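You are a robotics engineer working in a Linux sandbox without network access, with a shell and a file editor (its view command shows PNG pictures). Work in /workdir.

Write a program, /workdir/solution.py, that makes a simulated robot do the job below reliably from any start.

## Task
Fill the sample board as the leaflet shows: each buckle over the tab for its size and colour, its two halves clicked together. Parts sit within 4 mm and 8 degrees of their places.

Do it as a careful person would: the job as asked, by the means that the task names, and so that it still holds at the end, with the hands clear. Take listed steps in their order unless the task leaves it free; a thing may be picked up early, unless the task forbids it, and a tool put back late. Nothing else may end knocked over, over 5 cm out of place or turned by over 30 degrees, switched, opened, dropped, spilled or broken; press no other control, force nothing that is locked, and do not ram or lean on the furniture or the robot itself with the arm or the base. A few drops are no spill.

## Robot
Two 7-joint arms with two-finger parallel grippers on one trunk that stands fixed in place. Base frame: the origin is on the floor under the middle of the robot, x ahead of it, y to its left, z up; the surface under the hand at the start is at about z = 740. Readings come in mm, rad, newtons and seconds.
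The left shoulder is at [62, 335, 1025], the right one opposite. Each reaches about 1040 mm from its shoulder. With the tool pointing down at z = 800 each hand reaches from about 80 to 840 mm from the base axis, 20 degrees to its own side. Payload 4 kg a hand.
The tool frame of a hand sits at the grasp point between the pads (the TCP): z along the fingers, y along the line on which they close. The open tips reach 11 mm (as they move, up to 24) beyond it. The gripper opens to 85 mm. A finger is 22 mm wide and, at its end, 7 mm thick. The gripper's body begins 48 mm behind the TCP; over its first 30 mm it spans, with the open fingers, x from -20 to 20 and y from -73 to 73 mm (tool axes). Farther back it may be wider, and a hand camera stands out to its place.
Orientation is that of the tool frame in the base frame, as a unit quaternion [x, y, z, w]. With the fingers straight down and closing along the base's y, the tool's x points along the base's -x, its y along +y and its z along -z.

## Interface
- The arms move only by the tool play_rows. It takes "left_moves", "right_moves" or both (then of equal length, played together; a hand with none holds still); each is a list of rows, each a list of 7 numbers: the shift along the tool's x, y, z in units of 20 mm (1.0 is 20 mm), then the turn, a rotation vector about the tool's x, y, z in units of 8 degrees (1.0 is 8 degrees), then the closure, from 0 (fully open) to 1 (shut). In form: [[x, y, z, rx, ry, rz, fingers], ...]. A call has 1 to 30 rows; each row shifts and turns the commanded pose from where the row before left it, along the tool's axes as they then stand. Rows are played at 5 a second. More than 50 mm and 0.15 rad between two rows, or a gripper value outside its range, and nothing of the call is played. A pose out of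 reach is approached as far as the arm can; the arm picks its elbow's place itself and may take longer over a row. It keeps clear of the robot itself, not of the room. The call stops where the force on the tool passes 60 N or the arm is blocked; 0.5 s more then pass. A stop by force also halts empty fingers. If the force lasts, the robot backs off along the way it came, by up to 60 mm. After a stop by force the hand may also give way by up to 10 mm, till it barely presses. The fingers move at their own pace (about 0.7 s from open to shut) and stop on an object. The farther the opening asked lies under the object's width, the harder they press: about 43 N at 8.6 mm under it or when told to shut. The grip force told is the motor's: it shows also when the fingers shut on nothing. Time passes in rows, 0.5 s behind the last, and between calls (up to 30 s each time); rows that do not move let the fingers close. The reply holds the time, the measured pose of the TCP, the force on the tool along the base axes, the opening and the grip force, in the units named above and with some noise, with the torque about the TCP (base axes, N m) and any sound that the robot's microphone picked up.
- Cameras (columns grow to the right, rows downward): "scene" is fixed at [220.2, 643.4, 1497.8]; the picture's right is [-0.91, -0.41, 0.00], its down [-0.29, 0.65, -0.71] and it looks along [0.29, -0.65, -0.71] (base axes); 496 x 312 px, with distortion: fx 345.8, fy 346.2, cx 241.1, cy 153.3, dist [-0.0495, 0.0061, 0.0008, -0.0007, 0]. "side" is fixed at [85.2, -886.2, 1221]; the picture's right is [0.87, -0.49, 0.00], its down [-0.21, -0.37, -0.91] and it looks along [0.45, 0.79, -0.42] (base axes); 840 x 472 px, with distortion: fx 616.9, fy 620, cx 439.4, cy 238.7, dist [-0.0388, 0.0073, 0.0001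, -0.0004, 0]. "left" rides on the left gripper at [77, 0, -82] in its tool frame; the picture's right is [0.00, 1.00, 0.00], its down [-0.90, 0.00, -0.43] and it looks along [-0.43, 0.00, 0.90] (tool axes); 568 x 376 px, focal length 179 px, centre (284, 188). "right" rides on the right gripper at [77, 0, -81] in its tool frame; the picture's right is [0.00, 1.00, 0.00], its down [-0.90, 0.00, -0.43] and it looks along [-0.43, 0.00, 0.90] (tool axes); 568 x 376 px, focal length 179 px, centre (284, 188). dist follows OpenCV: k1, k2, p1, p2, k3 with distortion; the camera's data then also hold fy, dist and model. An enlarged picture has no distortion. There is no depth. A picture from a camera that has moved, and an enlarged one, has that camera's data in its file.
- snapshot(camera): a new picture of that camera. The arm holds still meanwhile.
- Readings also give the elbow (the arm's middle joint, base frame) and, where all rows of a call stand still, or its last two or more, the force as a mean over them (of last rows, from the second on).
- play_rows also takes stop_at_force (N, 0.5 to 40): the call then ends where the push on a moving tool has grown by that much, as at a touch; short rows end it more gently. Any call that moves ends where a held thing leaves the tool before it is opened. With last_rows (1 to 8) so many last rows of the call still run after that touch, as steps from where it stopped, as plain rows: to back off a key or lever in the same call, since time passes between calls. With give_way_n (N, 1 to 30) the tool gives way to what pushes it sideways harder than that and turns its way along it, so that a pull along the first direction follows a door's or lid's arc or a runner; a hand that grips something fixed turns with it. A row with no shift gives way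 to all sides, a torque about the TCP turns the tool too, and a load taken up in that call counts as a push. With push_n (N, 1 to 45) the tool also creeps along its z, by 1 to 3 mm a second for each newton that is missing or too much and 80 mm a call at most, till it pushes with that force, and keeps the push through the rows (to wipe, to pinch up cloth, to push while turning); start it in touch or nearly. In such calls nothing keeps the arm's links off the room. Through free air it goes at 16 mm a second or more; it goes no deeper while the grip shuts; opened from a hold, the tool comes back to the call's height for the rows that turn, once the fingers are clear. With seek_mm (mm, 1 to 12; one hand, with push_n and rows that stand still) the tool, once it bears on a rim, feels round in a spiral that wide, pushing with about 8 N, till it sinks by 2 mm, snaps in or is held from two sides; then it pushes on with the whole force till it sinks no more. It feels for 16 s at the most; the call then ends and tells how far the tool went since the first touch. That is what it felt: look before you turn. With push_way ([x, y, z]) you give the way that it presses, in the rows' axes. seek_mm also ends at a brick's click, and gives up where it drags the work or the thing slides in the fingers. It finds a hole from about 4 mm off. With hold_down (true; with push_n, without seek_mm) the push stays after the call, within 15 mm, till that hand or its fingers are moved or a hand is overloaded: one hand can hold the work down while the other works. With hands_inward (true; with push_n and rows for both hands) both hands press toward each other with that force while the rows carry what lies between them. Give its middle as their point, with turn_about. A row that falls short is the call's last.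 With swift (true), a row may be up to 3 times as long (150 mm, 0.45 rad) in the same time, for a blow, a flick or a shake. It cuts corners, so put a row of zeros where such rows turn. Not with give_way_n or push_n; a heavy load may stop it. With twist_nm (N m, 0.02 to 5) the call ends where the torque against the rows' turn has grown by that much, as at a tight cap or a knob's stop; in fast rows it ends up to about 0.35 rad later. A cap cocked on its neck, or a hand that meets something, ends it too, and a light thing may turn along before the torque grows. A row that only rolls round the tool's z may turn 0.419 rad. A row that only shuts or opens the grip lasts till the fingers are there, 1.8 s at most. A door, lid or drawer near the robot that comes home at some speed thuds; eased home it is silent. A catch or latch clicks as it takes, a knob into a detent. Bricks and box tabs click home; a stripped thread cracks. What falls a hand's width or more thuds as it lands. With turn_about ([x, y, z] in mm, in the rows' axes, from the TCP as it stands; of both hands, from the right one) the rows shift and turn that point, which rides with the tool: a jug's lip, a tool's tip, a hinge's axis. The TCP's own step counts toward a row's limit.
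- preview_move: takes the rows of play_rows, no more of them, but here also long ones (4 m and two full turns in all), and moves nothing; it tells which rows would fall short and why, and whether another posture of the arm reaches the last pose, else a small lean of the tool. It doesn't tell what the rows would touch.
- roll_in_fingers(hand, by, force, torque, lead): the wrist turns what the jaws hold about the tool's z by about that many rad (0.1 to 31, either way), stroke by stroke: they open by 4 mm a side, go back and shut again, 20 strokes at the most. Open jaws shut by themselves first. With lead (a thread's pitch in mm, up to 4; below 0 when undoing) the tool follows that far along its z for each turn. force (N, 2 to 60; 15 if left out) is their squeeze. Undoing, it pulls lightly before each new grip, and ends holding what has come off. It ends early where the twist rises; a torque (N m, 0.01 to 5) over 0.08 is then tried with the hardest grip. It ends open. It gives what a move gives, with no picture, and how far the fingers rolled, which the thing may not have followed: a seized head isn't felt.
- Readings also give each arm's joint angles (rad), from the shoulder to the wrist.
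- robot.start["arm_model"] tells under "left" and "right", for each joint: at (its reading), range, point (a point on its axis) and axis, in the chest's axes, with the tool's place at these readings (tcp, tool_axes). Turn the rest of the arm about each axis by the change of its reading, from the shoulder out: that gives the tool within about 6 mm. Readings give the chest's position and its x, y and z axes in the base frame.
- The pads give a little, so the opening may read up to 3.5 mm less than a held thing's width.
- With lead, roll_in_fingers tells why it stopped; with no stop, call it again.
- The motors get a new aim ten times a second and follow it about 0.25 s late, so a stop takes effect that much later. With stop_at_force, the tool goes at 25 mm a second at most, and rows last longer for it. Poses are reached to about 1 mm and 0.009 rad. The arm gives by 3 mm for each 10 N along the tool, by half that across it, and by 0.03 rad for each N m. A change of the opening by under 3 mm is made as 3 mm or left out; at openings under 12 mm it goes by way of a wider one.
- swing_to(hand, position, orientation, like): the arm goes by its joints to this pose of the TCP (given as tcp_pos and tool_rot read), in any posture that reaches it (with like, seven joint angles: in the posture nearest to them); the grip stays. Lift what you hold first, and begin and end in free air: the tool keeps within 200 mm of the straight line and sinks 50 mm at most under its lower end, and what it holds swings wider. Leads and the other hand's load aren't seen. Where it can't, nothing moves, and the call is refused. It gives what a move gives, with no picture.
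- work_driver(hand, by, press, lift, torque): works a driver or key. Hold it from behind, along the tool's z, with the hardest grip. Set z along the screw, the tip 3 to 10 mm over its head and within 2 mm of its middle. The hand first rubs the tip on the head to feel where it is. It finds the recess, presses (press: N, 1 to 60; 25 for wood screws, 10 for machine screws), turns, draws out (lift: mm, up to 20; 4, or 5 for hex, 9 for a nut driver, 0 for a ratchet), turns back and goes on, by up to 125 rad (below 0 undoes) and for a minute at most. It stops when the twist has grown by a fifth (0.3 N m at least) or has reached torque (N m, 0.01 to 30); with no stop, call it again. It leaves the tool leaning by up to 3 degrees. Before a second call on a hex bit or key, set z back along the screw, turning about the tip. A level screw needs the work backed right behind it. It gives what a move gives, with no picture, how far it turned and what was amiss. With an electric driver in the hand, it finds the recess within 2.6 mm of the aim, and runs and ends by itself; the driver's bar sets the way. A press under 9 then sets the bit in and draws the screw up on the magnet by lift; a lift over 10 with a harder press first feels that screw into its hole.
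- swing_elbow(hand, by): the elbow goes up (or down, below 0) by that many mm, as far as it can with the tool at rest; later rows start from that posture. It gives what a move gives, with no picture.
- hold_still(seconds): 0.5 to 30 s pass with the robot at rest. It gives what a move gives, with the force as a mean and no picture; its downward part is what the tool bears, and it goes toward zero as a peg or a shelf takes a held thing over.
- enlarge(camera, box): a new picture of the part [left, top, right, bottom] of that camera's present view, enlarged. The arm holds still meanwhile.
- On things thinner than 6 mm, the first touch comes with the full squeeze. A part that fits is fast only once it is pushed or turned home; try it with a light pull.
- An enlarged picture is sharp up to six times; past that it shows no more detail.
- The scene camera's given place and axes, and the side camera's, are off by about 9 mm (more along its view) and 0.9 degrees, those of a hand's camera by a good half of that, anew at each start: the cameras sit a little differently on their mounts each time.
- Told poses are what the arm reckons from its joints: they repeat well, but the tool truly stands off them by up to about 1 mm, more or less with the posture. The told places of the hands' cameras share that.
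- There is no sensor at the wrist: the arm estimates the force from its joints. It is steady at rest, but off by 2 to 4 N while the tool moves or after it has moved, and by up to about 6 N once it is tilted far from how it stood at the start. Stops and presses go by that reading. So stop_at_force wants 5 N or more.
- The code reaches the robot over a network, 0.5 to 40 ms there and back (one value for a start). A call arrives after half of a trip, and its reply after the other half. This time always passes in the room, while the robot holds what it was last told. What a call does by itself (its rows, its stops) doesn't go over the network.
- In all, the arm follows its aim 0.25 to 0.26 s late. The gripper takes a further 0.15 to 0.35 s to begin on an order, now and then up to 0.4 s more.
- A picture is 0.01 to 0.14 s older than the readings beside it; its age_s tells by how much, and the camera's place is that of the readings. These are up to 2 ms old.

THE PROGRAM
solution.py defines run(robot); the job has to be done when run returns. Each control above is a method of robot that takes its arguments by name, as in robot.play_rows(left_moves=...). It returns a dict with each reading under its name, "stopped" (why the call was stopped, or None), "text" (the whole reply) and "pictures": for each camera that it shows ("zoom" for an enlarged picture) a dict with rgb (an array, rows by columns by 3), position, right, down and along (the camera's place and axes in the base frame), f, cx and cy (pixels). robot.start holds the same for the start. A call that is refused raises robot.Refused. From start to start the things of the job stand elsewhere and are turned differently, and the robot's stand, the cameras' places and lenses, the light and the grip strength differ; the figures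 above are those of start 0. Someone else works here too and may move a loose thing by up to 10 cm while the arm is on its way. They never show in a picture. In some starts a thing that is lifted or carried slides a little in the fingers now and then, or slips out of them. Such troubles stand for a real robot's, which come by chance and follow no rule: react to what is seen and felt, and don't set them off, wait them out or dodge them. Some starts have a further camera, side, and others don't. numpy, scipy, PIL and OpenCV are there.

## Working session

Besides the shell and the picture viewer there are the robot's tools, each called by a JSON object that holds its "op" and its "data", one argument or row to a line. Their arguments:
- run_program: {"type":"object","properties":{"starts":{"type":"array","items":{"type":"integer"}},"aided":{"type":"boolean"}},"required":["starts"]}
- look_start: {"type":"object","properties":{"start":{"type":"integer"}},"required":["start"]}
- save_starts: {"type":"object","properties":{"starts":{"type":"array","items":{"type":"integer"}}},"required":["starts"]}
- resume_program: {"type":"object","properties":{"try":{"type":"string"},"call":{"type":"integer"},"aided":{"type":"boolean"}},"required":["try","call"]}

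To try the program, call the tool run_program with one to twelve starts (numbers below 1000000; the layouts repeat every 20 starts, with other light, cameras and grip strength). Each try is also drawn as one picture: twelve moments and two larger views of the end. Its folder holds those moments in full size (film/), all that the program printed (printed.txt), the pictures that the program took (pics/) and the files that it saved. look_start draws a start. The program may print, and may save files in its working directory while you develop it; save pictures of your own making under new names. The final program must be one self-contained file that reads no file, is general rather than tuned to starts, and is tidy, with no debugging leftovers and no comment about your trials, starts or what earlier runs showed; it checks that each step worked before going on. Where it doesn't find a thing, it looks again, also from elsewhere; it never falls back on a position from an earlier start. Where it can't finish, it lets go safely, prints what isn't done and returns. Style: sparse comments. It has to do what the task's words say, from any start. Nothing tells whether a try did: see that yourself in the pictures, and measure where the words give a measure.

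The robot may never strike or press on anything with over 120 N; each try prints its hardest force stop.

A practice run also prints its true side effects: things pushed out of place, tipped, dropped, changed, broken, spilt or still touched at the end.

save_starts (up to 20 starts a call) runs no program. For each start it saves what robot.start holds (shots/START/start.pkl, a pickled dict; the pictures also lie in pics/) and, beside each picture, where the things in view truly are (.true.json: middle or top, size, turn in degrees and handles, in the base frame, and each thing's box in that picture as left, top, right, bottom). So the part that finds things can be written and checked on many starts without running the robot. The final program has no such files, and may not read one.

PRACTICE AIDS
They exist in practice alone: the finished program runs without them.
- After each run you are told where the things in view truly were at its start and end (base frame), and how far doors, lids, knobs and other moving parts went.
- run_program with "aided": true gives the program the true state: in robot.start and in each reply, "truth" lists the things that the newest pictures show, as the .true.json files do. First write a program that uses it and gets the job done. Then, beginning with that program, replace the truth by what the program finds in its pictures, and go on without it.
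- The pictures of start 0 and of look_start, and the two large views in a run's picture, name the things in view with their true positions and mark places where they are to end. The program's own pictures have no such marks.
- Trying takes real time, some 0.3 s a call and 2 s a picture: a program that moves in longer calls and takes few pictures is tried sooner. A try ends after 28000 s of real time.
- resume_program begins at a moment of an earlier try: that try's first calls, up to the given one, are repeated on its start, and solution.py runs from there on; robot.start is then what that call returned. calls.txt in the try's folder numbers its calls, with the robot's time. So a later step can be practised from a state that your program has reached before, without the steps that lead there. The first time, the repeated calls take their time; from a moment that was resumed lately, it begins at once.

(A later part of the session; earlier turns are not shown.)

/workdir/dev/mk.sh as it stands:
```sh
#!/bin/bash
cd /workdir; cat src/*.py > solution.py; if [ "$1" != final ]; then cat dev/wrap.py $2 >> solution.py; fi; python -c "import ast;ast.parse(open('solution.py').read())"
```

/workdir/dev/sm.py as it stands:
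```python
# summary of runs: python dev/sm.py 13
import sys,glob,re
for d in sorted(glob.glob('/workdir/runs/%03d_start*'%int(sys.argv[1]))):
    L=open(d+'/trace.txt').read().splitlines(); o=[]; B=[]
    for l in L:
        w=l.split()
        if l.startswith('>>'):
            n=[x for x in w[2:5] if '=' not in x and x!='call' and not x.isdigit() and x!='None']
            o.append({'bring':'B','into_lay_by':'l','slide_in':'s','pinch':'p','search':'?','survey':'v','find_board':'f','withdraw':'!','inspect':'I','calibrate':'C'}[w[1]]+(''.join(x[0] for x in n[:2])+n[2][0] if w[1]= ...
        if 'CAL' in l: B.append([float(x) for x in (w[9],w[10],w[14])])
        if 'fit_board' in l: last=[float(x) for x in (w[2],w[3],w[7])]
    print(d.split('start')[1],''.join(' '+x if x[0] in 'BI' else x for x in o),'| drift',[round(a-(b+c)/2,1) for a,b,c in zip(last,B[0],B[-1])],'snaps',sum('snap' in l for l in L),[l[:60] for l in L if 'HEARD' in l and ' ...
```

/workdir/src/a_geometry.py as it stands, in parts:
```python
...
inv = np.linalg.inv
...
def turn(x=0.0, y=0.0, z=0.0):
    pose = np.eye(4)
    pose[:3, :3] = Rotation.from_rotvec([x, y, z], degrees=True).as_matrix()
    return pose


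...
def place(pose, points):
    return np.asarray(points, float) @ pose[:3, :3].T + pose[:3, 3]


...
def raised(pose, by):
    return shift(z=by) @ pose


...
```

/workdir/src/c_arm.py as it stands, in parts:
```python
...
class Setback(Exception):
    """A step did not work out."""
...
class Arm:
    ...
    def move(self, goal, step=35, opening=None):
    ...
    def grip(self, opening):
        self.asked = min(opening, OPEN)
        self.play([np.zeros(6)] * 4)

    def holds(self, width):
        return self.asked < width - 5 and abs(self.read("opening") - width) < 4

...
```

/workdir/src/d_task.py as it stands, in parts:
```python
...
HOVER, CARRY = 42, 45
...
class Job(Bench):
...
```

{"op": "run_program", "data": {
  "starts": [116,106,114,112,108,104,107,115]
}}

```text
start 116: the program ran to its end; ended at 727 s after 481 calls; force stops 0; side effects: none; picture: runs/013_start116/film.png
truly, at the start (base frame, mm): wide black buckle body middle [447.0, 205.0, 755.0], turned -90.0 degrees; wide red buckle body middle [349.0, 287.0, 755.0], turned -90.0 degrees; wide teal buckle body middle [349.0, 123.0, 755.0], turned -90.0 degrees; narrow black buckle body middle [345.0, 205.0, 754.0], turned -90.0 degrees; narrow red buckle body middle [443.0, 123.0, 754.0], turned -90.0 degrees; narrow teal buckle body middle [443.0, 287.0, 754.0], turned -90.0 degrees; wide black buckle clip middle [291.0, -443.0, 755.0], turned -91.0 degrees; wide red buckle clip middle [396.0, -281.0, 755.0], turned -91.0 degrees; wide teal buckle clip middle [395.0, -363.0, 755.0], turned -91.0 degrees; narrow black buckle clip middle [389.0, -445.0, 754.0], turned -91.0 degrees; narrow red buckle clip middle [289.0, -361.0, 754.0], turned -91.0 degrees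; narrow teal buckle clip middle [291.0, -279.0, 754.0], turned -91.0 degrees; buckle clip board middle [344.0, -362.0, 744.0], turned -91.0 degrees; buckle sample board middle [415.0, -80.0, 751.0], turned -90.0 degrees; buckle body board middle [395.0, 205.0, 744.0], turned -90.0 degrees; leaflet middle [765.0, -179.0, 873.0], turned -83.0 degrees
truly, at the end (base frame, mm): wide black buckle body middle [497.0, 3.0, 758.0], turned -90.0 degrees; wide red buckle body middle [498.0, -81.0, 758.0], turned -90.0 degrees; wide teal buckle body middle [498.0, -163.0, 757.0], turned -90.0 degrees; narrow black buckle body middle [364.0, 3.0, 756.0], turned -90.0 degrees; narrow red buckle body middle [364.0, -80.0, 756.0], turned -90.0 degrees; narrow teal buckle body middle [364.0, -164.0, 756.0], turned -90.0 degrees; wide black buckle clip middle [474.0, 3.0, 758.0], turned -90.0 degrees; wide red buckle clip middle [474.0, -81.0, 758.0], turned -90.0 degrees; wide teal buckle clip middle [474.0, -164.0, 757.0], turned -90.0 degrees; narrow black buckle clip middle [341.0, 3.0, 756.0], turned -90.0 degrees; narrow red buckle clip middle [341.0, -80.0, 756.0], turned -90.0 degrees; narrow teal buckle clip middle [341.0, -165.0, 756.0], turned -90.0 degrees; buckle clip board middle [344.0, -362.0, 744.0], turned -91.0 degrees; buckle body board middle [395.0, 205.0, 744.0], turned -90.0 degrees; teal cord lock barrel middle [560.0, -745.0, 764.0], turned -90.0 degrees
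All six buckles are on their tabs and closed.
END sim 727 real 494 pictures 109 calls 481

start 106: the program ran to its end; ended at 737 s after 482 calls; force stops 0; side effects: none; picture: runs/013_start106/film.png
truly, at the start (base frame, mm): wide black buckle body middle [447.0, 255.0, 755.0], turned -90.0 degrees; wide red buckle body middle [349.0, 337.0, 755.0], turned -90.0 degrees; wide teal buckle body middle [349.0, 173.0, 755.0], turned -90.0 degrees; narrow black buckle body middle [345.0, 255.0, 754.0], turned -90.0 degrees; narrow red buckle body middle [443.0, 173.0, 754.0], turned -90.0 degrees; narrow teal buckle body middle [443.0, 337.0, 754.0], turned -90.0 degrees; wide black buckle clip middle [342.0, -388.0, 755.0], turned -95.0 degrees; wide red buckle clip middle [457.0, -233.0, 755.0], turned -95.0 degrees; wide teal buckle clip middle [450.0, -315.0, 755.0], turned -95.0 degrees; narrow black buckle clip middle [440.0, -396.0, 754.0], turned -95.0 degrees; narrow red buckle clip middle [345.0, -306.0, 754.0], turned -95.0 degrees; narrow teal buckle clip middle [351.0, -224.0, 754.0], turned -95.0 degrees; leaflet middle [708.0, -36.0, 873.0], turned -80.0 degrees; buckle body board middle [395.0, 255.0, 744.0], turned -90.0 degrees; buckle clip board middle [400.0, -311.0, 744.0], turned -95.0 degrees; buckle sample board middle [415.0, -30.0, 751.0], turned -90.0 degrees
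truly, at the end (base frame, mm): wide black buckle body middle [496.0, 53.0, 758.0], turned -89.0 degrees; wide red buckle body middle [495.0, -30.0, 757.0], turned -90.0 degrees; wide teal buckle body middle [496.0, -112.0, 757.0], turned -91.0 degrees; narrow black buckle body middle [362.0, 53.0, 756.0], turned -91.0 degrees; narrow red buckle body middle [362.0, -29.0, 756.0], turned -90.0 degrees; narrow teal buckle body middle [361.0, -112.0, 756.0], turned -91.0 degrees; wide black buckle clip middle [473.0, 53.0, 758.0], turned -89.0 degrees; wide red buckle clip middle [472.0, -30.0, 758.0], turned -90.0 degrees; wide teal buckle clip middle [472.0, -112.0, 757.0], turned -91.0 degrees; narrow black buckle clip middle [339.0, 54.0, 756.0], turned -91.0 degrees; narrow red buckle clip middle [338.0, -28.0, 756.0], turned -90.0 degrees; narrow teal buckle clip middle [338.0, -112.0, 756.0], turned -91.0 degrees; buckle clip board middle [400.0, -311.0, 744.0], turned -95.0 degrees; buckle body board middle [395.0, 255.0, 744.0], turned -90.0 degrees; teal cord lock barrel middle [560.0, -695.0, 764.0], turned -90.0 degrees; red cord lock barrel middle [620.0, -695.0, 764.0], turned -90.0 degrees
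All six buckles are on their tabs and closed.
END sim 737 real 495 pictures 114 calls 482

start 114: the program ran to its end; ended at 721 s after 478 calls; force stops 0; side effects: none; picture: runs/013_start114/film.png
truly, at the start (base frame, mm): wide black buckle body middle [454.0, 311.0, 755.0], turned -88.0 degrees; wide red buckle body middle [353.0, 391.0, 755.0], turned -88.0 degrees; wide teal buckle body middle [358.0, 227.0, 755.0], turned -88.0 degrees; narrow black buckle body middle [352.0, 308.0, 754.0], turned -88.0 degrees; narrow red buckle body middle [452.0, 229.0, 754.0], turned -88.0 degrees; narrow teal buckle body middle [448.0, 393.0, 754.0], turned -88.0 degrees; wide black buckle clip middle [307.0, -340.0, 755.0], turned -94.0 degrees; wide red buckle clip middle [421.0, -184.0, 755.0], turned -94.0 degrees; wide teal buckle clip middle [415.0, -266.0, 755.0], turned -94.0 degrees; narrow black buckle clip middle [405.0, -347.0, 754.0], turned -94.0 degrees; narrow red buckle clip middle [309.0, -258.0, 754.0], turned -94.0 degrees; narrow teal buckle clip middle [315.0, -176.0, 754.0], turned -94.0 degrees; buckle sample board middle [415.0, 20.0, 751.0], turned -90.0 degrees; leaflet middle [748.0, 18.0, 873.0], turned -103.0 degrees; buckle body board middle [402.0, 310.0, 744.0], turned -88.0 degrees; buckle clip board middle [364.0, -262.0, 744.0], turned -94.0 degrees
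truly, at the end (base frame, mm): wide black buckle body middle [495.0, 103.0, 758.0], turned -90.0 degrees; wide red buckle body middle [496.0, 22.0, 758.0], turned -91.0 degrees; wide teal buckle body middle [496.0, -63.0, 757.0], turned -91.0 degrees; narrow black buckle body middle [361.0, 103.0, 756.0], turned -90.0 degrees; narrow red buckle body middle [362.0, 21.0, 756.0], turned -91.0 degrees; narrow teal buckle body middle [362.0, -63.0, 756.0], turned -91.0 degrees; wide black buckle clip middle [472.0, 103.0, 758.0], turned -90.0 degrees; wide red buckle clip middle [472.0, 22.0, 758.0], turned -91.0 degrees; wide teal buckle clip middle [472.0, -62.0, 757.0], turned -91.0 degrees; narrow black buckle clip middle [338.0, 103.0, 756.0], turned -90.0 degrees; narrow red buckle clip middle [338.0, 21.0, 756.0], turned -91.0 degrees; narrow teal buckle clip middle [338.0, -62.0, 756.0], turned -91.0 degrees; buckle body board middle [402.0, 310.0, 744.0], turned -88.0 degrees; buckle clip board middle [364.0, -262.0, 744.0], turned -94.0 degrees; teal cord lock barrel middle [560.0, -645.0, 764.0], turned -90.0 degrees; red cord lock barrel middle [620.0, -645.0, 764.0], turned -90.0 degrees
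All six buckles are on their tabs and closed.
END sim 721 real 483 pictures 115 calls 478

start 112: the program ran to its end; ended at 810 s after 516 calls; force stops 0; side effects: none; picture: runs/013_start112/film.png
truly, at the start (base frame, mm): wide black buckle body middle [655.0, 407.0, 755.0], turned -96.0 degrees; wide red buckle body middle [566.0, 498.0, 755.0], turned -96.0 degrees; wide teal buckle body middle [550.0, 335.0, 755.0], turned -96.0 degrees; narrow black buckle body middle [554.0, 417.0, 754.0], turned -96.0 degrees; narrow red buckle body middle [644.0, 326.0, 754.0], turned -96.0 degrees; narrow teal buckle body middle [660.0, 489.0, 754.0], turned -96.0 degrees; wide black buckle clip middle [522.0, -247.0, 755.0], turned -89.0 degrees; wide red buckle clip middle [621.0, -82.0, 755.0], turned -89.0 degrees; wide teal buckle clip middle [623.0, -164.0, 755.0], turned -89.0 degrees; narrow black buckle clip middle [620.0, -246.0, 754.0], turned -89.0 degrees; narrow red buckle clip middle [517.0, -165.0, 754.0], turned -89.0 degrees; narrow teal buckle clip middle [516.0, -83.0, 754.0], turned -89.0 degrees; buckle body board middle [604.0, 412.0, 744.0], turned -96.0 degrees; buckle sample board middle [615.0, 120.0, 751.0], turned -90.0 degrees; buckle clip board middle [572.0, -164.0, 744.0], turned -89.0 degrees
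truly, at the end (base frame, mm): wide black buckle body middle [697.0, 204.0, 758.0], turned -90.0 degrees; wide red buckle body middle [697.0, 121.0, 757.0], turned -90.0 degrees; wide teal buckle body middle [697.0, 37.0, 757.0], turned -91.0 degrees; narrow black buckle body middle [564.0, 203.0, 756.0], turned -91.0 degrees; narrow red buckle body middle [564.0, 121.0, 756.0], turned -91.0 degrees; narrow teal buckle body middle [563.0, 37.0, 756.0], turned -90.0 degrees; wide black buckle clip middle [674.0, 204.0, 758.0], turned -90.0 degrees; wide red buckle clip middle [673.0, 121.0, 757.0], turned -90.0 degrees; wide teal buckle clip middle [674.0, 38.0, 757.0], turned -91.0 degrees; narrow black buckle clip middle [540.0, 204.0, 756.0], turned -91.0 degrees; narrow red buckle clip middle [540.0, 121.0, 756.0], turned -91.0 degrees; narrow teal buckle clip middle [540.0, 37.0, 756.0], turned -90.0 degrees; buckle body board middle [604.0, 412.0, 744.0], turned -96.0 degrees; buckle clip board middle [572.0, -164.0, 744.0], turned -89.0 degrees
Trying again: stopped in row 11 (left hand): the held thing left the tool; the commanded pose is now the measured one
Trying again: stopped in row 7 (left hand): the held thing left the tool; the commanded pose is now the measured one
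All six buckles are on their tabs and closed.
END sim 810 real 519 pictures 117 calls 516

start 108: the program ran to its end; ended at 755 s after 491 calls; force stops 0; side effects: none; picture: runs/013_start108/film.png
truly, at the start (base frame, mm): wide black buckle body middle [453.0, 371.0, 755.0], turned -90.0 degrees; wide red buckle body middle [355.0, 453.0, 755.0], turned -90.0 degrees; wide teal buckle body middle [355.0, 289.0, 755.0], turned -90.0 degrees; narrow black buckle body middle [352.0, 371.0, 754.0], turned -90.0 degrees; narrow red buckle body middle [450.0, 289.0, 754.0], turned -90.0 degrees; narrow teal buckle body middle [449.0, 453.0, 754.0], turned -90.0 degrees; wide black buckle clip middle [343.0, -291.0, 755.0], turned -94.0 degrees; wide red buckle clip middle [455.0, -134.0, 755.0], turned -94.0 degrees; wide teal buckle clip middle [450.0, -216.0, 755.0], turned -94.0 degrees; narrow black buckle clip middle [441.0, -298.0, 754.0], turned -94.0 degrees; narrow red buckle clip middle [345.0, -209.0, 754.0], turned -94.0 degrees; narrow teal buckle clip middle [350.0, -128.0, 754.0], turned -94.0 degrees; buckle clip board middle [400.0, -213.0, 744.0], turned -94.0 degrees; buckle body board middle [401.0, 371.0, 744.0], turned -90.0 degrees; buckle sample board middle [415.0, 70.0, 751.0], turned -90.0 degrees; leaflet middle [718.0, 111.0, 873.0], turned -84.0 degrees
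truly, at the end (base frame, mm): wide black buckle body middle [497.0, 153.0, 757.0], turned -90.0 degrees; wide red buckle body middle [497.0, 69.0, 757.0], turned -90.0 degrees; wide teal buckle body middle [497.0, -14.0, 757.0], turned -90.0 degrees; narrow black buckle body middle [363.0, 153.0, 756.0], turned -90.0 degrees; narrow red buckle body middle [364.0, 70.0, 756.0], turned -90.0 degrees; narrow teal buckle body middle [364.0, -15.0, 756.0], turned -89.0 degrees; wide black buckle clip middle [474.0, 153.0, 757.0], turned -90.0 degrees; wide red buckle clip middle [474.0, 69.0, 757.0], turned -90.0 degrees; wide teal buckle clip middle [474.0, -14.0, 757.0], turned -90.0 degrees; narrow black buckle clip middle [339.0, 154.0, 756.0], turned -90.0 degrees; narrow red buckle clip middle [340.0, 70.0, 756.0], turned -90.0 degrees; narrow teal buckle clip middle [340.0, -15.0, 756.0], turned -89.0 degrees; buckle body board middle [401.0, 371.0, 744.0], turned -90.0 degrees; teal cord lock barrel middle [560.0, -595.0, 764.0], turned -90.0 degrees; buckle clip board middle [400.0, -213.0, 744.0], turned -94.0 degrees; red cord lock barrel middle [620.0, -595.0, 764.0], turned -90.0 degrees
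All six buckles are on their tabs and closed.
END sim 755 real 530 pictures 111 calls 491

start 104: the program ran to its end; ended at 829 s after 515 calls; force stops 0; side effects: none; picture: runs/013_start104/film.png
truly, at the start (base frame, mm): wide black buckle body middle [503.0, 399.0, 755.0], turned -95.0 degrees; wide red buckle body middle [412.0, 490.0, 755.0], turned -95.0 degrees; wide teal buckle body middle [398.0, 326.0, 755.0], turned -95.0 degrees; narrow black buckle body middle [402.0, 408.0, 754.0], turned -95.0 degrees; narrow red buckle body middle [492.0, 318.0, 754.0], turned -95.0 degrees; narrow teal buckle body middle [506.0, 481.0, 754.0], turned -95.0 degrees; wide black buckle clip middle [393.0, -235.0, 755.0], turned -90.0 degrees; wide red buckle clip middle [494.0, -70.0, 755.0], turned -90.0 degrees; wide teal buckle clip middle [495.0, -152.0, 755.0], turned -90.0 degrees; narrow black buckle clip middle [492.0, -234.0, 754.0], turned -90.0 degrees; narrow red buckle clip middle [389.0, -153.0, 754.0], turned -90.0 degrees; narrow teal buckle clip middle [389.0, -71.0, 754.0], turned -90.0 degrees; buckle body board middle [451.0, 404.0, 744.0], turned -95.0 degrees; buckle clip board middle [444.0, -152.0, 744.0], turned -90.0 degrees; buckle sample board middle [465.0, 120.0, 751.0], turned -90.0 degrees; leaflet middle [868.0, 78.0, 873.0], turned -107.0 degrees
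truly, at the end (base frame, mm): wide black buckle body middle [548.0, 204.0, 757.0], turned -90.0 degrees; wide red buckle body middle [548.0, 121.0, 757.0], turned -90.0 degrees; wide teal buckle body middle [548.0, 36.0, 757.0], turned -90.0 degrees; narrow black buckle body middle [414.0, 204.0, 756.0], turned -90.0 degrees; narrow red buckle body middle [414.0, 121.0, 756.0], turned -90.0 degrees; narrow teal buckle body middle [415.0, 37.0, 756.0], turned -90.0 degrees; wide black buckle clip middle [524.0, 204.0, 757.0], turned -90.0 degrees; wide red buckle clip middle [525.0, 122.0, 757.0], turned -90.0 degrees; wide teal buckle clip middle [525.0, 36.0, 758.0], turned -90.0 degrees; narrow black buckle clip middle [391.0, 204.0, 756.0], turned -90.0 degrees; narrow red buckle clip middle [391.0, 121.0, 756.0], turned -90.0 degrees; narrow teal buckle clip middle [391.0, 37.0, 756.0], turned -90.0 degrees; buckle body board middle [451.0, 404.0, 744.0], turned -95.0 degrees; teal cord lock barrel middle [610.0, -545.0, 764.0], turned -90.0 degrees; red cord lock barrel middle [670.0, -545.0, 764.0], turned -90.0 degrees; buckle clip board middle [444.0, -152.0, 744.0], turned -90.0 degrees
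Trying again: stopped in row 5 (left hand): the held thing left the tool; the commanded pose is now the measured one
Trying again: stopped in row 6 (right hand): the held thing left the tool; the commanded pose is now the measured one
All six buckles are on their tabs and closed.
END sim 829 real 581 pictures 119 calls 515

start 107: the program ran to its end; ended at 733 s after 487 calls; force stops 0; side effects: none; picture: runs/013_start107/film.png
truly, at the start (base frame, mm): wide black buckle body middle [508.0, 301.0, 755.0], turned -89.0 degrees; wide red buckle body middle [408.0, 381.0, 755.0], turned -89.0 degrees; wide teal buckle body middle [412.0, 217.0, 755.0], turned -89.0 degrees; narrow black buckle body middle [407.0, 299.0, 754.0], turned -89.0 degrees; narrow red buckle body middle [507.0, 219.0, 754.0], turned -89.0 degrees; narrow teal buckle body middle [503.0, 383.0, 754.0], turned -89.0 degrees; wide black buckle clip middle [407.0, -342.0, 755.0], turned -93.0 degrees; wide red buckle clip middle [519.0, -185.0, 755.0], turned -93.0 degrees; wide teal buckle clip middle [514.0, -267.0, 755.0], turned -93.0 degrees; narrow black buckle clip middle [506.0, -348.0, 754.0], turned -93.0 degrees; narrow red buckle clip middle [409.0, -260.0, 754.0], turned -93.0 degrees; narrow teal buckle clip middle [414.0, -179.0, 754.0], turned -93.0 degrees; buckle clip board middle [464.0, -264.0, 744.0], turned -93.0 degrees; buckle sample board middle [465.0, 20.0, 751.0], turned -90.0 degrees; buckle body board middle [456.0, 300.0, 744.0], turned -89.0 degrees; leaflet middle [837.0, -95.0, 873.0], turned -103.0 degrees
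truly, at the end (base frame, mm): wide black buckle body middle [547.0, 103.0, 758.0], turned -90.0 degrees; wide red buckle body middle [546.0, 19.0, 758.0], turned -88.0 degrees; wide teal buckle body middle [547.0, -64.0, 758.0], turned -89.0 degrees; narrow black buckle body middle [413.0, 103.0, 756.0], turned -89.0 degrees; narrow red buckle body middle [412.0, 19.0, 756.0], turned -89.0 degrees; narrow teal buckle body middle [413.0, -64.0, 756.0], turned -90.0 degrees; wide black buckle clip middle [523.0, 103.0, 758.0], turned -90.0 degrees; wide red buckle clip middle [523.0, 18.0, 758.0], turned -88.0 degrees; wide teal buckle clip middle [523.0, -65.0, 758.0], turned -89.0 degrees; narrow black buckle clip middle [389.0, 102.0, 756.0], turned -89.0 degrees; narrow red buckle clip middle [388.0, 19.0, 756.0], turned -89.0 degrees; narrow teal buckle clip middle [390.0, -64.0, 756.0], turned -90.0 degrees; buckle body board middle [456.0, 300.0, 744.0], turned -89.0 degrees; buckle clip board middle [464.0, -264.0, 744.0], turned -93.0 degrees; teal cord lock barrel middle [610.0, -645.0, 764.0], turned -90.0 degrees; red cord lock barrel middle [670.0, -645.0, 764.0], turned -90.0 degrees
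Trying again: stopped in row 4 (left hand): the held thing left the tool; the commanded pose is now the measured one
All six buckles are on their tabs and closed.
END sim 733 real 522 pictures 116 calls 487

start 115: the program ran to its end; ended at 751 s after 484 calls; force stops 0; side effects: none; picture: runs/013_start115/film.png
truly, at the start (base frame, mm): wide black buckle body middle [609.0, 258.0, 755.0], turned -89.0 degrees; wide red buckle body middle [510.0, 339.0, 755.0], turned -89.0 degrees; wide teal buckle body middle [512.0, 175.0, 755.0], turned -89.0 degrees; narrow black buckle body middle [508.0, 257.0, 754.0], turned -89.0 degrees; narrow red buckle body middle [607.0, 176.0, 754.0], turned -89.0 degrees; narrow teal buckle body middle [605.0, 340.0, 754.0], turned -89.0 degrees; wide black buckle clip middle [478.0, -386.0, 755.0], turned -93.0 degrees; wide red buckle clip middle [589.0, -227.0, 755.0], turned -93.0 degrees; wide teal buckle clip middle [584.0, -309.0, 755.0], turned -93.0 degrees; narrow black buckle clip middle [577.0, -391.0, 754.0], turned -93.0 degrees; narrow red buckle clip middle [479.0, -304.0, 754.0], turned -93.0 degrees; narrow teal buckle clip middle [483.0, -222.0, 754.0], turned -93.0 degrees; buckle clip board middle [534.0, -306.0, 744.0], turned -93.0 degrees; buckle body board middle [557.0, 257.0, 744.0], turned -89.0 degrees; buckle sample board middle [565.0, -30.0, 751.0], turned -90.0 degrees
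truly, at the end (base frame, mm): wide black buckle body middle [647.0, 55.0, 758.0], turned -90.0 degrees; wide red buckle body middle [647.0, -28.0, 757.0], turned -91.0 degrees; wide teal buckle body middle [647.0, -112.0, 758.0], turned -90.0 degrees; narrow black buckle body middle [513.0, 54.0, 756.0], turned -91.0 degrees; narrow red buckle body middle [514.0, -29.0, 756.0], turned -91.0 degrees; narrow teal buckle body middle [514.0, -112.0, 756.0], turned -91.0 degrees; wide black buckle clip middle [623.0, 55.0, 758.0], turned -90.0 degrees; wide red buckle clip middle [624.0, -28.0, 757.0], turned -91.0 degrees; wide teal buckle clip middle [624.0, -112.0, 758.0], turned -90.0 degrees; narrow black buckle clip middle [490.0, 54.0, 756.0], turned -91.0 degrees; narrow red buckle clip middle [490.0, -29.0, 756.0], turned -91.0 degrees; narrow teal buckle clip middle [490.0, -112.0, 756.0], turned -91.0 degrees; buckle clip board middle [534.0, -306.0, 744.0], turned -93.0 degrees; buckle body board middle [557.0, 257.0, 744.0], turned -89.0 degrees
All six buckles are on their tabs and closed.
END sim 751 real 533 pictures 111 calls 484
```

```bash
cd /workdir; python dev/sm.py 13; ls runs/013_start104/film | tr '\n' ' '
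```

```text
104 CfCf Bwtb?v Bwrb! Bwrb?v Bwbb Bwtc?v?vlsp Bwrclsp Bwbclsp Bntb Bnrb Bnbb Bntc?vlsp Bnrc! Bnrc?vlsp Bnbclsp If | drift [0.9, -0.0, -0.0] snaps 6 []
106 CfCf Bwtb?v Bwrb Bwbb Bwtc?vlsp Bwrclsp Bwbclspsp Bntb Bnrb Bnbb Bntclsp Bnrclsp Bnbclsp If | drift [-0.4, -0.4, 0.3] snaps 6 []
107 CfCf Bwtb?v! Bwtb?fv Bwrb Bwbb?v Bwtc?vlsp Bwrclsp Bwbclsp Bntb Bnrb Bnbb Bntclsp Bnrclsp Bnbclsp If | drift [0.4, 0.3, 0.0] snaps 6 []
108 CfCf Bwtb?v Bwrb Bwbb Bwtc?vlsp Bwrclsp Bwbclsp Bntb Bnrb Bnbb Bntclsp Bnrclsp Bnbclsp If | drift [0.4, -0.5, 0.0] snaps 6 []
112 CfCf Bwtb?v Bwrb Bwbb Bwtc?vlsp Bwrclsp Bwbclsp Bntb Bnrb! Bnrb?fv Bnbb! Bnbb?v Bntclsp Bnrclsp Bnbclsp If | drift [0.2, -0.2, -0.1] snaps 6 []
114 CfCf Bwtb?v Bwrb Bwbb Bwtc?vlsp Bwrclspsp Bwbclsp Bntb Bnrb Bnbb Bntclsp Bnrclsp Bnbclsp If | drift [-0.3, -0.0, 0.1] snaps 6 []
115 CfCf Bwtb?v Bwrb Bwbb Bwtc?vlsp Bwrclsp Bwbclsp Bntb Bnrb Bnbb Bntc?vlsp Bnrclsp Bnbclsp If | drift [0.0, 0.2, 0.0] snaps 6 []
116 CfCf Bwtb?v Bwrb Bwbb Bwtc?vlsp Bwrclsp Bwbclsp Bntb Bnrb Bnbb Bntclsp Bnrclsp Bnbclsp If | drift [0.7, -0.2, -0.1] snaps 6 []
00_0s.png 01_53s.png 02_80s.png 03_118s.png 04_147s.png 05_209s.png 06_261s.png 07_364s.png 08_451s.png 09_618s.png 10_724s.png 11_829s.png 
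```

View /workdir/runs/013_start104/film.png

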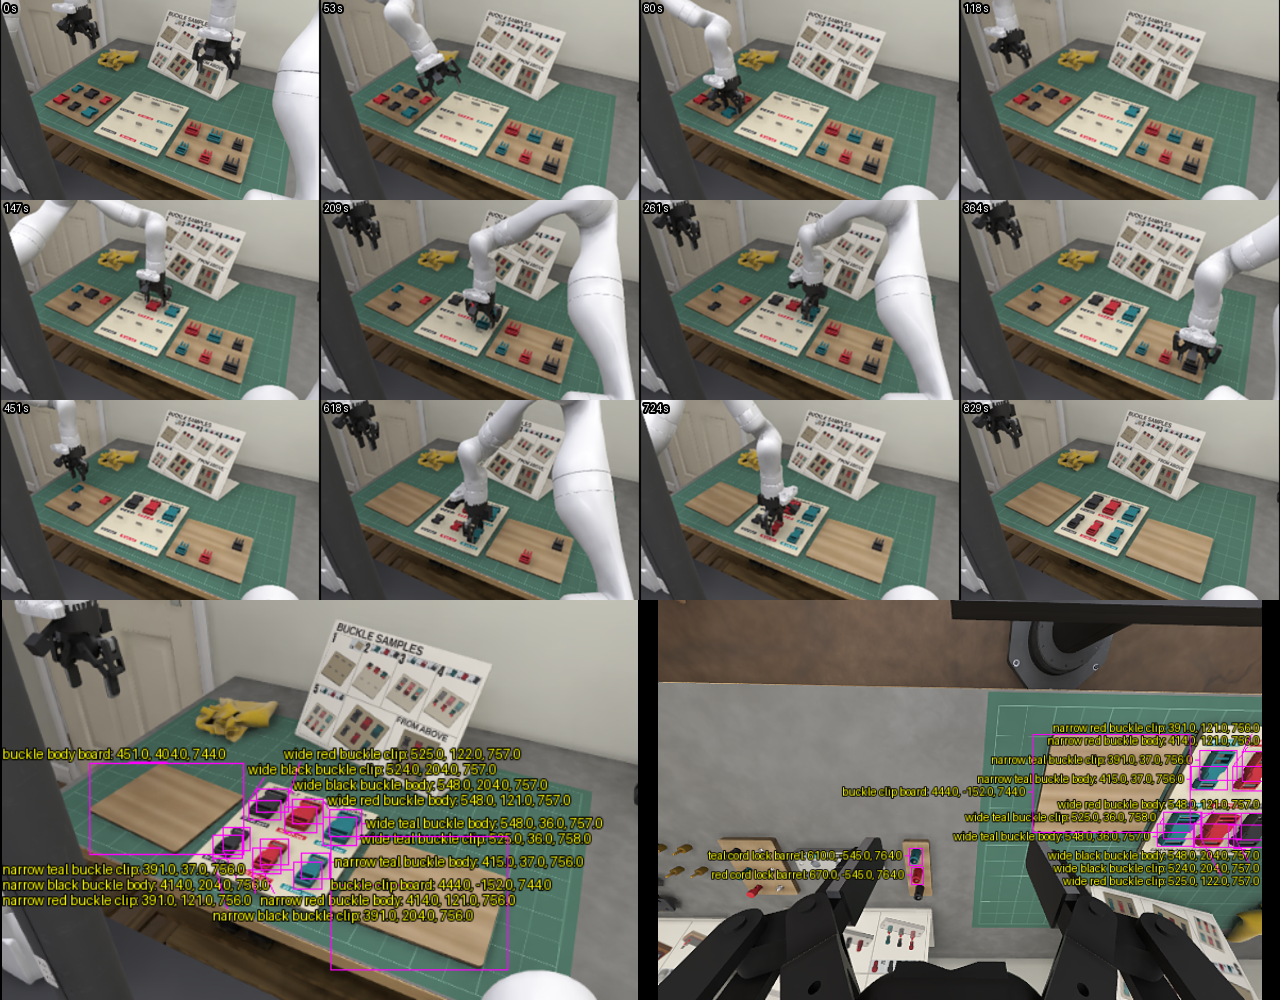

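```bash
cd /workdir && cat > dev/exp3.py <<'EOF'
_rng=np.random.default_rng(int(_time.time()*1000)%100000); _drops={}
_carry=Job.carry
def _c(self,arm,part,grip,held,spot):
    if _drops.get(str(part),0)<2 and arm.holds(grip.span):
        _drops[str(part)]=_drops.get(str(part),0)+1
        goal=raised(self.board@spot@inv(held),CARRY); a=arm.pose; t=_rng.uniform(.25,1)
        mid=a.copy(); mid[:3,3]=a[:3,3]*(1-t)+goal[:3,3]*t
        arm.move(mid@turn(y=_rng.uniform(-12,0)),25); arm.grip(grip.span+8); arm.grip(grip.span-10)
        r=arm.robot.snapshot(camera='scene')
        tr=[t for t in r.get('truth',[]) if t['name']==f'{part.size} {part.colour} buckle {part.kind}']
        print('  DROP',part,[(np.round(place(inv(self.board),t['centre'])).tolist(),t['yaw'],t.get('tilt'),t['foot_top_z']) for t in tr])
        raise Setback('dropped')
    return _carry(self,arm,part,grip,held,spot)
Job.carry=_c
_p2=print
def print(*a):
    _p2(*(('  '+a[0],) if str(a[0]).startswith('Trying') else a))
EOF
dev/mk.sh dev dev/exp3.py
```

```text
(no output)
```

{"op": "run_program", "data": {
  "starts": [9,11,17,18],
  "aided": true
}}

```text
start 9: the program ran to its end; ended at 2070 s after 1478 calls; force stops 0; side effects: none; picture: runs/014_start9/film.png
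truly, at the start (base frame, mm): wide black buckle body middle [546.0, 357.0, 755.0], turned -92.0 degrees; wide red buckle body middle [451.0, 442.0, 755.0], turned -92.0 degrees; wide teal buckle body middle [446.0, 278.0, 755.0], turned -92.0 degrees; narrow black buckle body middle [445.0, 360.0, 754.0], turned -92.0 degrees; narrow red buckle body middle [540.0, 275.0, 754.0], turned -92.0 degrees; narrow teal buckle body middle [546.0, 439.0, 754.0], turned -92.0 degrees; wide black buckle clip middle [444.0, -297.0, 755.0], turned -90.0 degrees; wide red buckle clip middle [546.0, -133.0, 755.0], turned -90.0 degrees; wide teal buckle clip middle [546.0, -215.0, 755.0], turned -90.0 degrees; narrow black buckle clip middle [542.0, -297.0, 754.0], turned -90.0 degrees; narrow red buckle clip middle [440.0, -215.0, 754.0], turned -90.0 degrees; narrow teal buckle clip middle [440.0, -133.0, 754.0], turned -90.0 degrees; buckle clip board middle [495.0, -215.0, 744.0], turned -90.0 degrees; buckle body board middle [495.0, 358.0, 744.0], turned -92.0 degrees; buckle sample board middle [515.0, 70.0, 751.0], turned -90.0 degrees; leaflet middle [852.0, 37.0, 873.0], turned -100.0 degrees
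truly, at the end (base frame, mm): wide black buckle body middle [596.0, 153.0, 757.0], turned -89.0 degrees; wide red buckle body middle [597.0, 69.0, 757.0], turned -90.0 degrees; wide teal buckle body middle [596.0, -14.0, 757.0], turned -90.0 degrees; narrow black buckle body middle [463.0, 152.0, 756.0], turned -88.0 degrees; narrow red buckle body middle [463.0, 69.0, 756.0], turned -90.0 degrees; narrow teal buckle body middle [461.0, -15.0, 756.0], turned -90.0 degrees; wide black buckle clip middle [572.0, 152.0, 757.0], turned -89.0 degrees; wide red buckle clip middle [573.0, 68.0, 757.0], turned -90.0 degrees; wide teal buckle clip middle [536.0, -68.0, 755.0], turned -90.0 degrees; narrow black buckle clip middle [439.0, 152.0, 756.0], turned -88.0 degrees; narrow red buckle clip middle [439.0, 69.0, 756.0], turned -90.0 degrees; narrow teal buckle clip middle [438.0, -15.0, 756.0], turned -90.0 degrees; buckle body board middle [495.0, 358.0, 744.0], turned -92.0 degrees; buckle clip board middle [495.0, -215.0, 744.0], turned -90.0 degrees; teal cord lock barrel middle [660.0, -595.0, 764.0], turned -90.0 degrees
Not done: wide teal clip
END sim 2070 real 1458 pictures 323 calls 1478

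start 11: the program ran to its end; ended at 3930 s after 2187 calls; force stops 0; side effects: none; picture: runs/014_start11/film.png
truly, at the start (base frame, mm): wide black buckle body middle [547.0, 255.0, 755.0], turned -90.0 degrees; wide red buckle body middle [449.0, 337.0, 755.0], turned -90.0 degrees; wide teal buckle body middle [449.0, 173.0, 755.0], turned -90.0 degrees; narrow black buckle body middle [445.0, 255.0, 754.0], turned -90.0 degrees; narrow red buckle body middle [543.0, 173.0, 754.0], turned -90.0 degrees; narrow teal buckle body middle [543.0, 337.0, 754.0], turned -90.0 degrees; wide black buckle clip middle [425.0, -391.0, 755.0], turned -89.0 degrees; wide red buckle clip middle [524.0, -225.0, 755.0], turned -89.0 degrees; wide teal buckle clip middle [525.0, -307.0, 755.0], turned -89.0 degrees; narrow black buckle clip middle [523.0, -389.0, 754.0], turned -89.0 degrees; narrow red buckle clip middle [420.0, -309.0, 754.0], turned -89.0 degrees; narrow teal buckle clip middle [419.0, -227.0, 754.0], turned -89.0 degrees; buckle clip board middle [475.0, -308.0, 744.0], turned -89.0 degrees; buckle body board middle [495.0, 255.0, 744.0], turned -90.0 degrees; buckle sample board middle [515.0, -30.0, 751.0], turned -90.0 degrees
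truly, at the end (base frame, mm): wide black buckle body middle [596.0, 55.0, 758.0], turned -91.0 degrees; wide red buckle body middle [595.0, -29.0, 757.0], turned -90.0 degrees; wide teal buckle body middle [493.0, 118.0, 763.0], turned 3.0 degrees; narrow black buckle body middle [462.0, 53.0, 756.0], turned -90.0 degrees; narrow red buckle body middle [462.0, -29.0, 756.0], turned -92.0 degrees; narrow teal buckle body middle [478.0, -68.0, 766.0], turned 116.0 degrees; wide black buckle clip middle [572.0, 55.0, 758.0], turned -91.0 degrees; wide red buckle clip middle [572.0, -29.0, 757.0], turned -90.0 degrees; wide teal buckle clip middle [525.0, -307.0, 755.0], turned -89.0 degrees; narrow black buckle clip middle [437.0, -69.0, 772.0], turned -91.0 degrees; narrow red buckle clip middle [438.0, -28.0, 756.0], turned -92.0 degrees; narrow teal buckle clip middle [419.0, -227.0, 754.0], turned -89.0 degrees; buckle clip board middle [475.0, -308.0, 744.0], turned -89.0 degrees; buckle body board middle [495.0, 255.0, 744.0], turned -90.0 degrees
Not done: wide teal body, wide teal clip, narrow teal body, narrow teal clip, narrow black clip
END sim 3930 real 2731 pictures 795 calls 2187

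start 17: the program ran to its end; ended at 1974 s after 1437 calls; force stops 0; side effects: none; picture: runs/014_start17/film.png
truly, at the start (base frame, mm): wide black buckle body middle [497.0, 345.0, 755.0], turned -92.0 degrees; wide red buckle body middle [402.0, 430.0, 755.0], turned -92.0 degrees; wide teal buckle body middle [397.0, 266.0, 755.0], turned -92.0 degrees; narrow black buckle body middle [396.0, 348.0, 754.0], turned -92.0 degrees; narrow red buckle body middle [491.0, 263.0, 754.0], turned -92.0 degrees; narrow teal buckle body middle [496.0, 427.0, 754.0], turned -92.0 degrees; wide black buckle clip middle [394.0, -297.0, 755.0], turned -90.0 degrees; wide red buckle clip middle [496.0, -133.0, 755.0], turned -90.0 degrees; wide teal buckle clip middle [496.0, -215.0, 755.0], turned -90.0 degrees; narrow black buckle clip middle [492.0, -297.0, 754.0], turned -90.0 degrees; narrow red buckle clip middle [390.0, -215.0, 754.0], turned -90.0 degrees; narrow teal buckle clip middle [390.0, -133.0, 754.0], turned -90.0 degrees; buckle clip board middle [445.0, -215.0, 744.0], turned -90.0 degrees; buckle body board middle [445.0, 347.0, 744.0], turned -92.0 degrees; buckle sample board middle [465.0, 70.0, 751.0], turned -90.0 degrees
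truly, at the end (base frame, mm): wide black buckle body middle [546.0, 155.0, 758.0], turned -90.0 degrees; wide red buckle body middle [547.0, 72.0, 757.0], turned -91.0 degrees; wide teal buckle body middle [547.0, -12.0, 758.0], turned -91.0 degrees; narrow black buckle body middle [406.0, 218.0, 753.0], turned -91.0 degrees; narrow red buckle body middle [412.0, 72.0, 756.0], turned -92.0 degrees; narrow teal buckle body middle [413.0, -12.0, 756.0], turned -91.0 degrees; wide black buckle clip middle [522.0, 156.0, 758.0], turned -90.0 degrees; wide red buckle clip middle [523.0, 72.0, 757.0], turned -91.0 degrees; wide teal buckle clip middle [523.0, -12.0, 758.0], turned -91.0 degrees; narrow black buckle clip middle [492.0, -297.0, 754.0], turned -90.0 degrees; narrow red buckle clip middle [389.0, 73.0, 756.0], turned -92.0 degrees; narrow teal buckle clip middle [390.0, -12.0, 756.0], turned -91.0 degrees; buckle body board middle [445.0, 347.0, 744.0], turned -92.0 degrees; buckle clip board middle [445.0, -215.0, 744.0], turned -90.0 degrees; teal cord lock barrel middle [610.0, -595.0, 764.0], turned -90.0 degrees; red cord lock barrel middle [670.0, -595.0, 764.0], turned -90.0 degrees
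Not done: narrow black body, narrow black clip
END sim 1974 real 1451 pictures 304 calls 1437

start 18: the program ran to its end; ended at 1797 s after 1193 calls; force stops 0; side effects: none; picture: runs/014_start18/film.png
truly, at the start (base frame, mm): wide black buckle body middle [556.0, 305.0, 755.0], turned -86.0 degrees; wide red buckle body middle [452.0, 379.0, 755.0], turned -86.0 degrees; wide teal buckle body middle [464.0, 216.0, 755.0], turned -86.0 degrees; narrow black buckle body middle [455.0, 297.0, 754.0], turned -86.0 degrees; narrow red buckle body middle [558.0, 223.0, 754.0], turned -86.0 degrees; narrow teal buckle body middle [547.0, 386.0, 754.0], turned -86.0 degrees; wide black buckle clip middle [446.0, -339.0, 755.0], turned -91.0 degrees; wide red buckle clip middle [551.0, -176.0, 755.0], turned -91.0 degrees; wide teal buckle clip middle [549.0, -258.0, 755.0], turned -91.0 degrees; narrow black buckle clip middle [544.0, -340.0, 754.0], turned -91.0 degrees; narrow red buckle clip middle [444.0, -257.0, 754.0], turned -91.0 degrees; narrow teal buckle clip middle [445.0, -175.0, 754.0], turned -91.0 degrees; buckle body board middle [504.0, 301.0, 744.0], turned -86.0 degrees; buckle clip board middle [499.0, -258.0, 744.0], turned -91.0 degrees; buckle sample board middle [515.0, 20.0, 751.0], turned -90.0 degrees
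truly, at the end (base frame, mm): wide black buckle body middle [597.0, 104.0, 757.0], turned -90.0 degrees; wide red buckle body middle [598.0, 20.0, 757.0], turned -90.0 degrees; wide teal buckle body middle [598.0, -62.0, 757.0], turned -90.0 degrees; narrow black buckle body middle [464.0, 103.0, 756.0], turned -90.0 degrees; narrow red buckle body middle [516.0, 167.0, 756.0], turned 86.0 degrees; narrow teal buckle body middle [465.0, -63.0, 756.0], turned -90.0 degrees; wide black buckle clip middle [574.0, 104.0, 757.0], turned -90.0 degrees; wide red buckle clip middle [574.0, 20.0, 757.0], turned -90.0 degrees; wide teal buckle clip middle [574.0, -63.0, 757.0], turned -90.0 degrees; narrow black buckle clip middle [440.0, 103.0, 756.0], turned -90.0 degrees; narrow red buckle clip middle [444.0, -257.0, 754.0], turned -91.0 degrees; narrow teal buckle clip middle [441.0, -63.0, 756.0], turned -90.0 degrees; buckle body board middle [504.0, 301.0, 744.0], turned -86.0 degrees; buckle clip board middle [499.0, -258.0, 744.0], turned -91.0 degrees; teal cord lock barrel middle [660.0, -645.0, 764.0], turned -90.0 degrees
Not done: narrow red body, narrow red clip
END sim 1797 real 1301 pictures 310 calls 1193
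```

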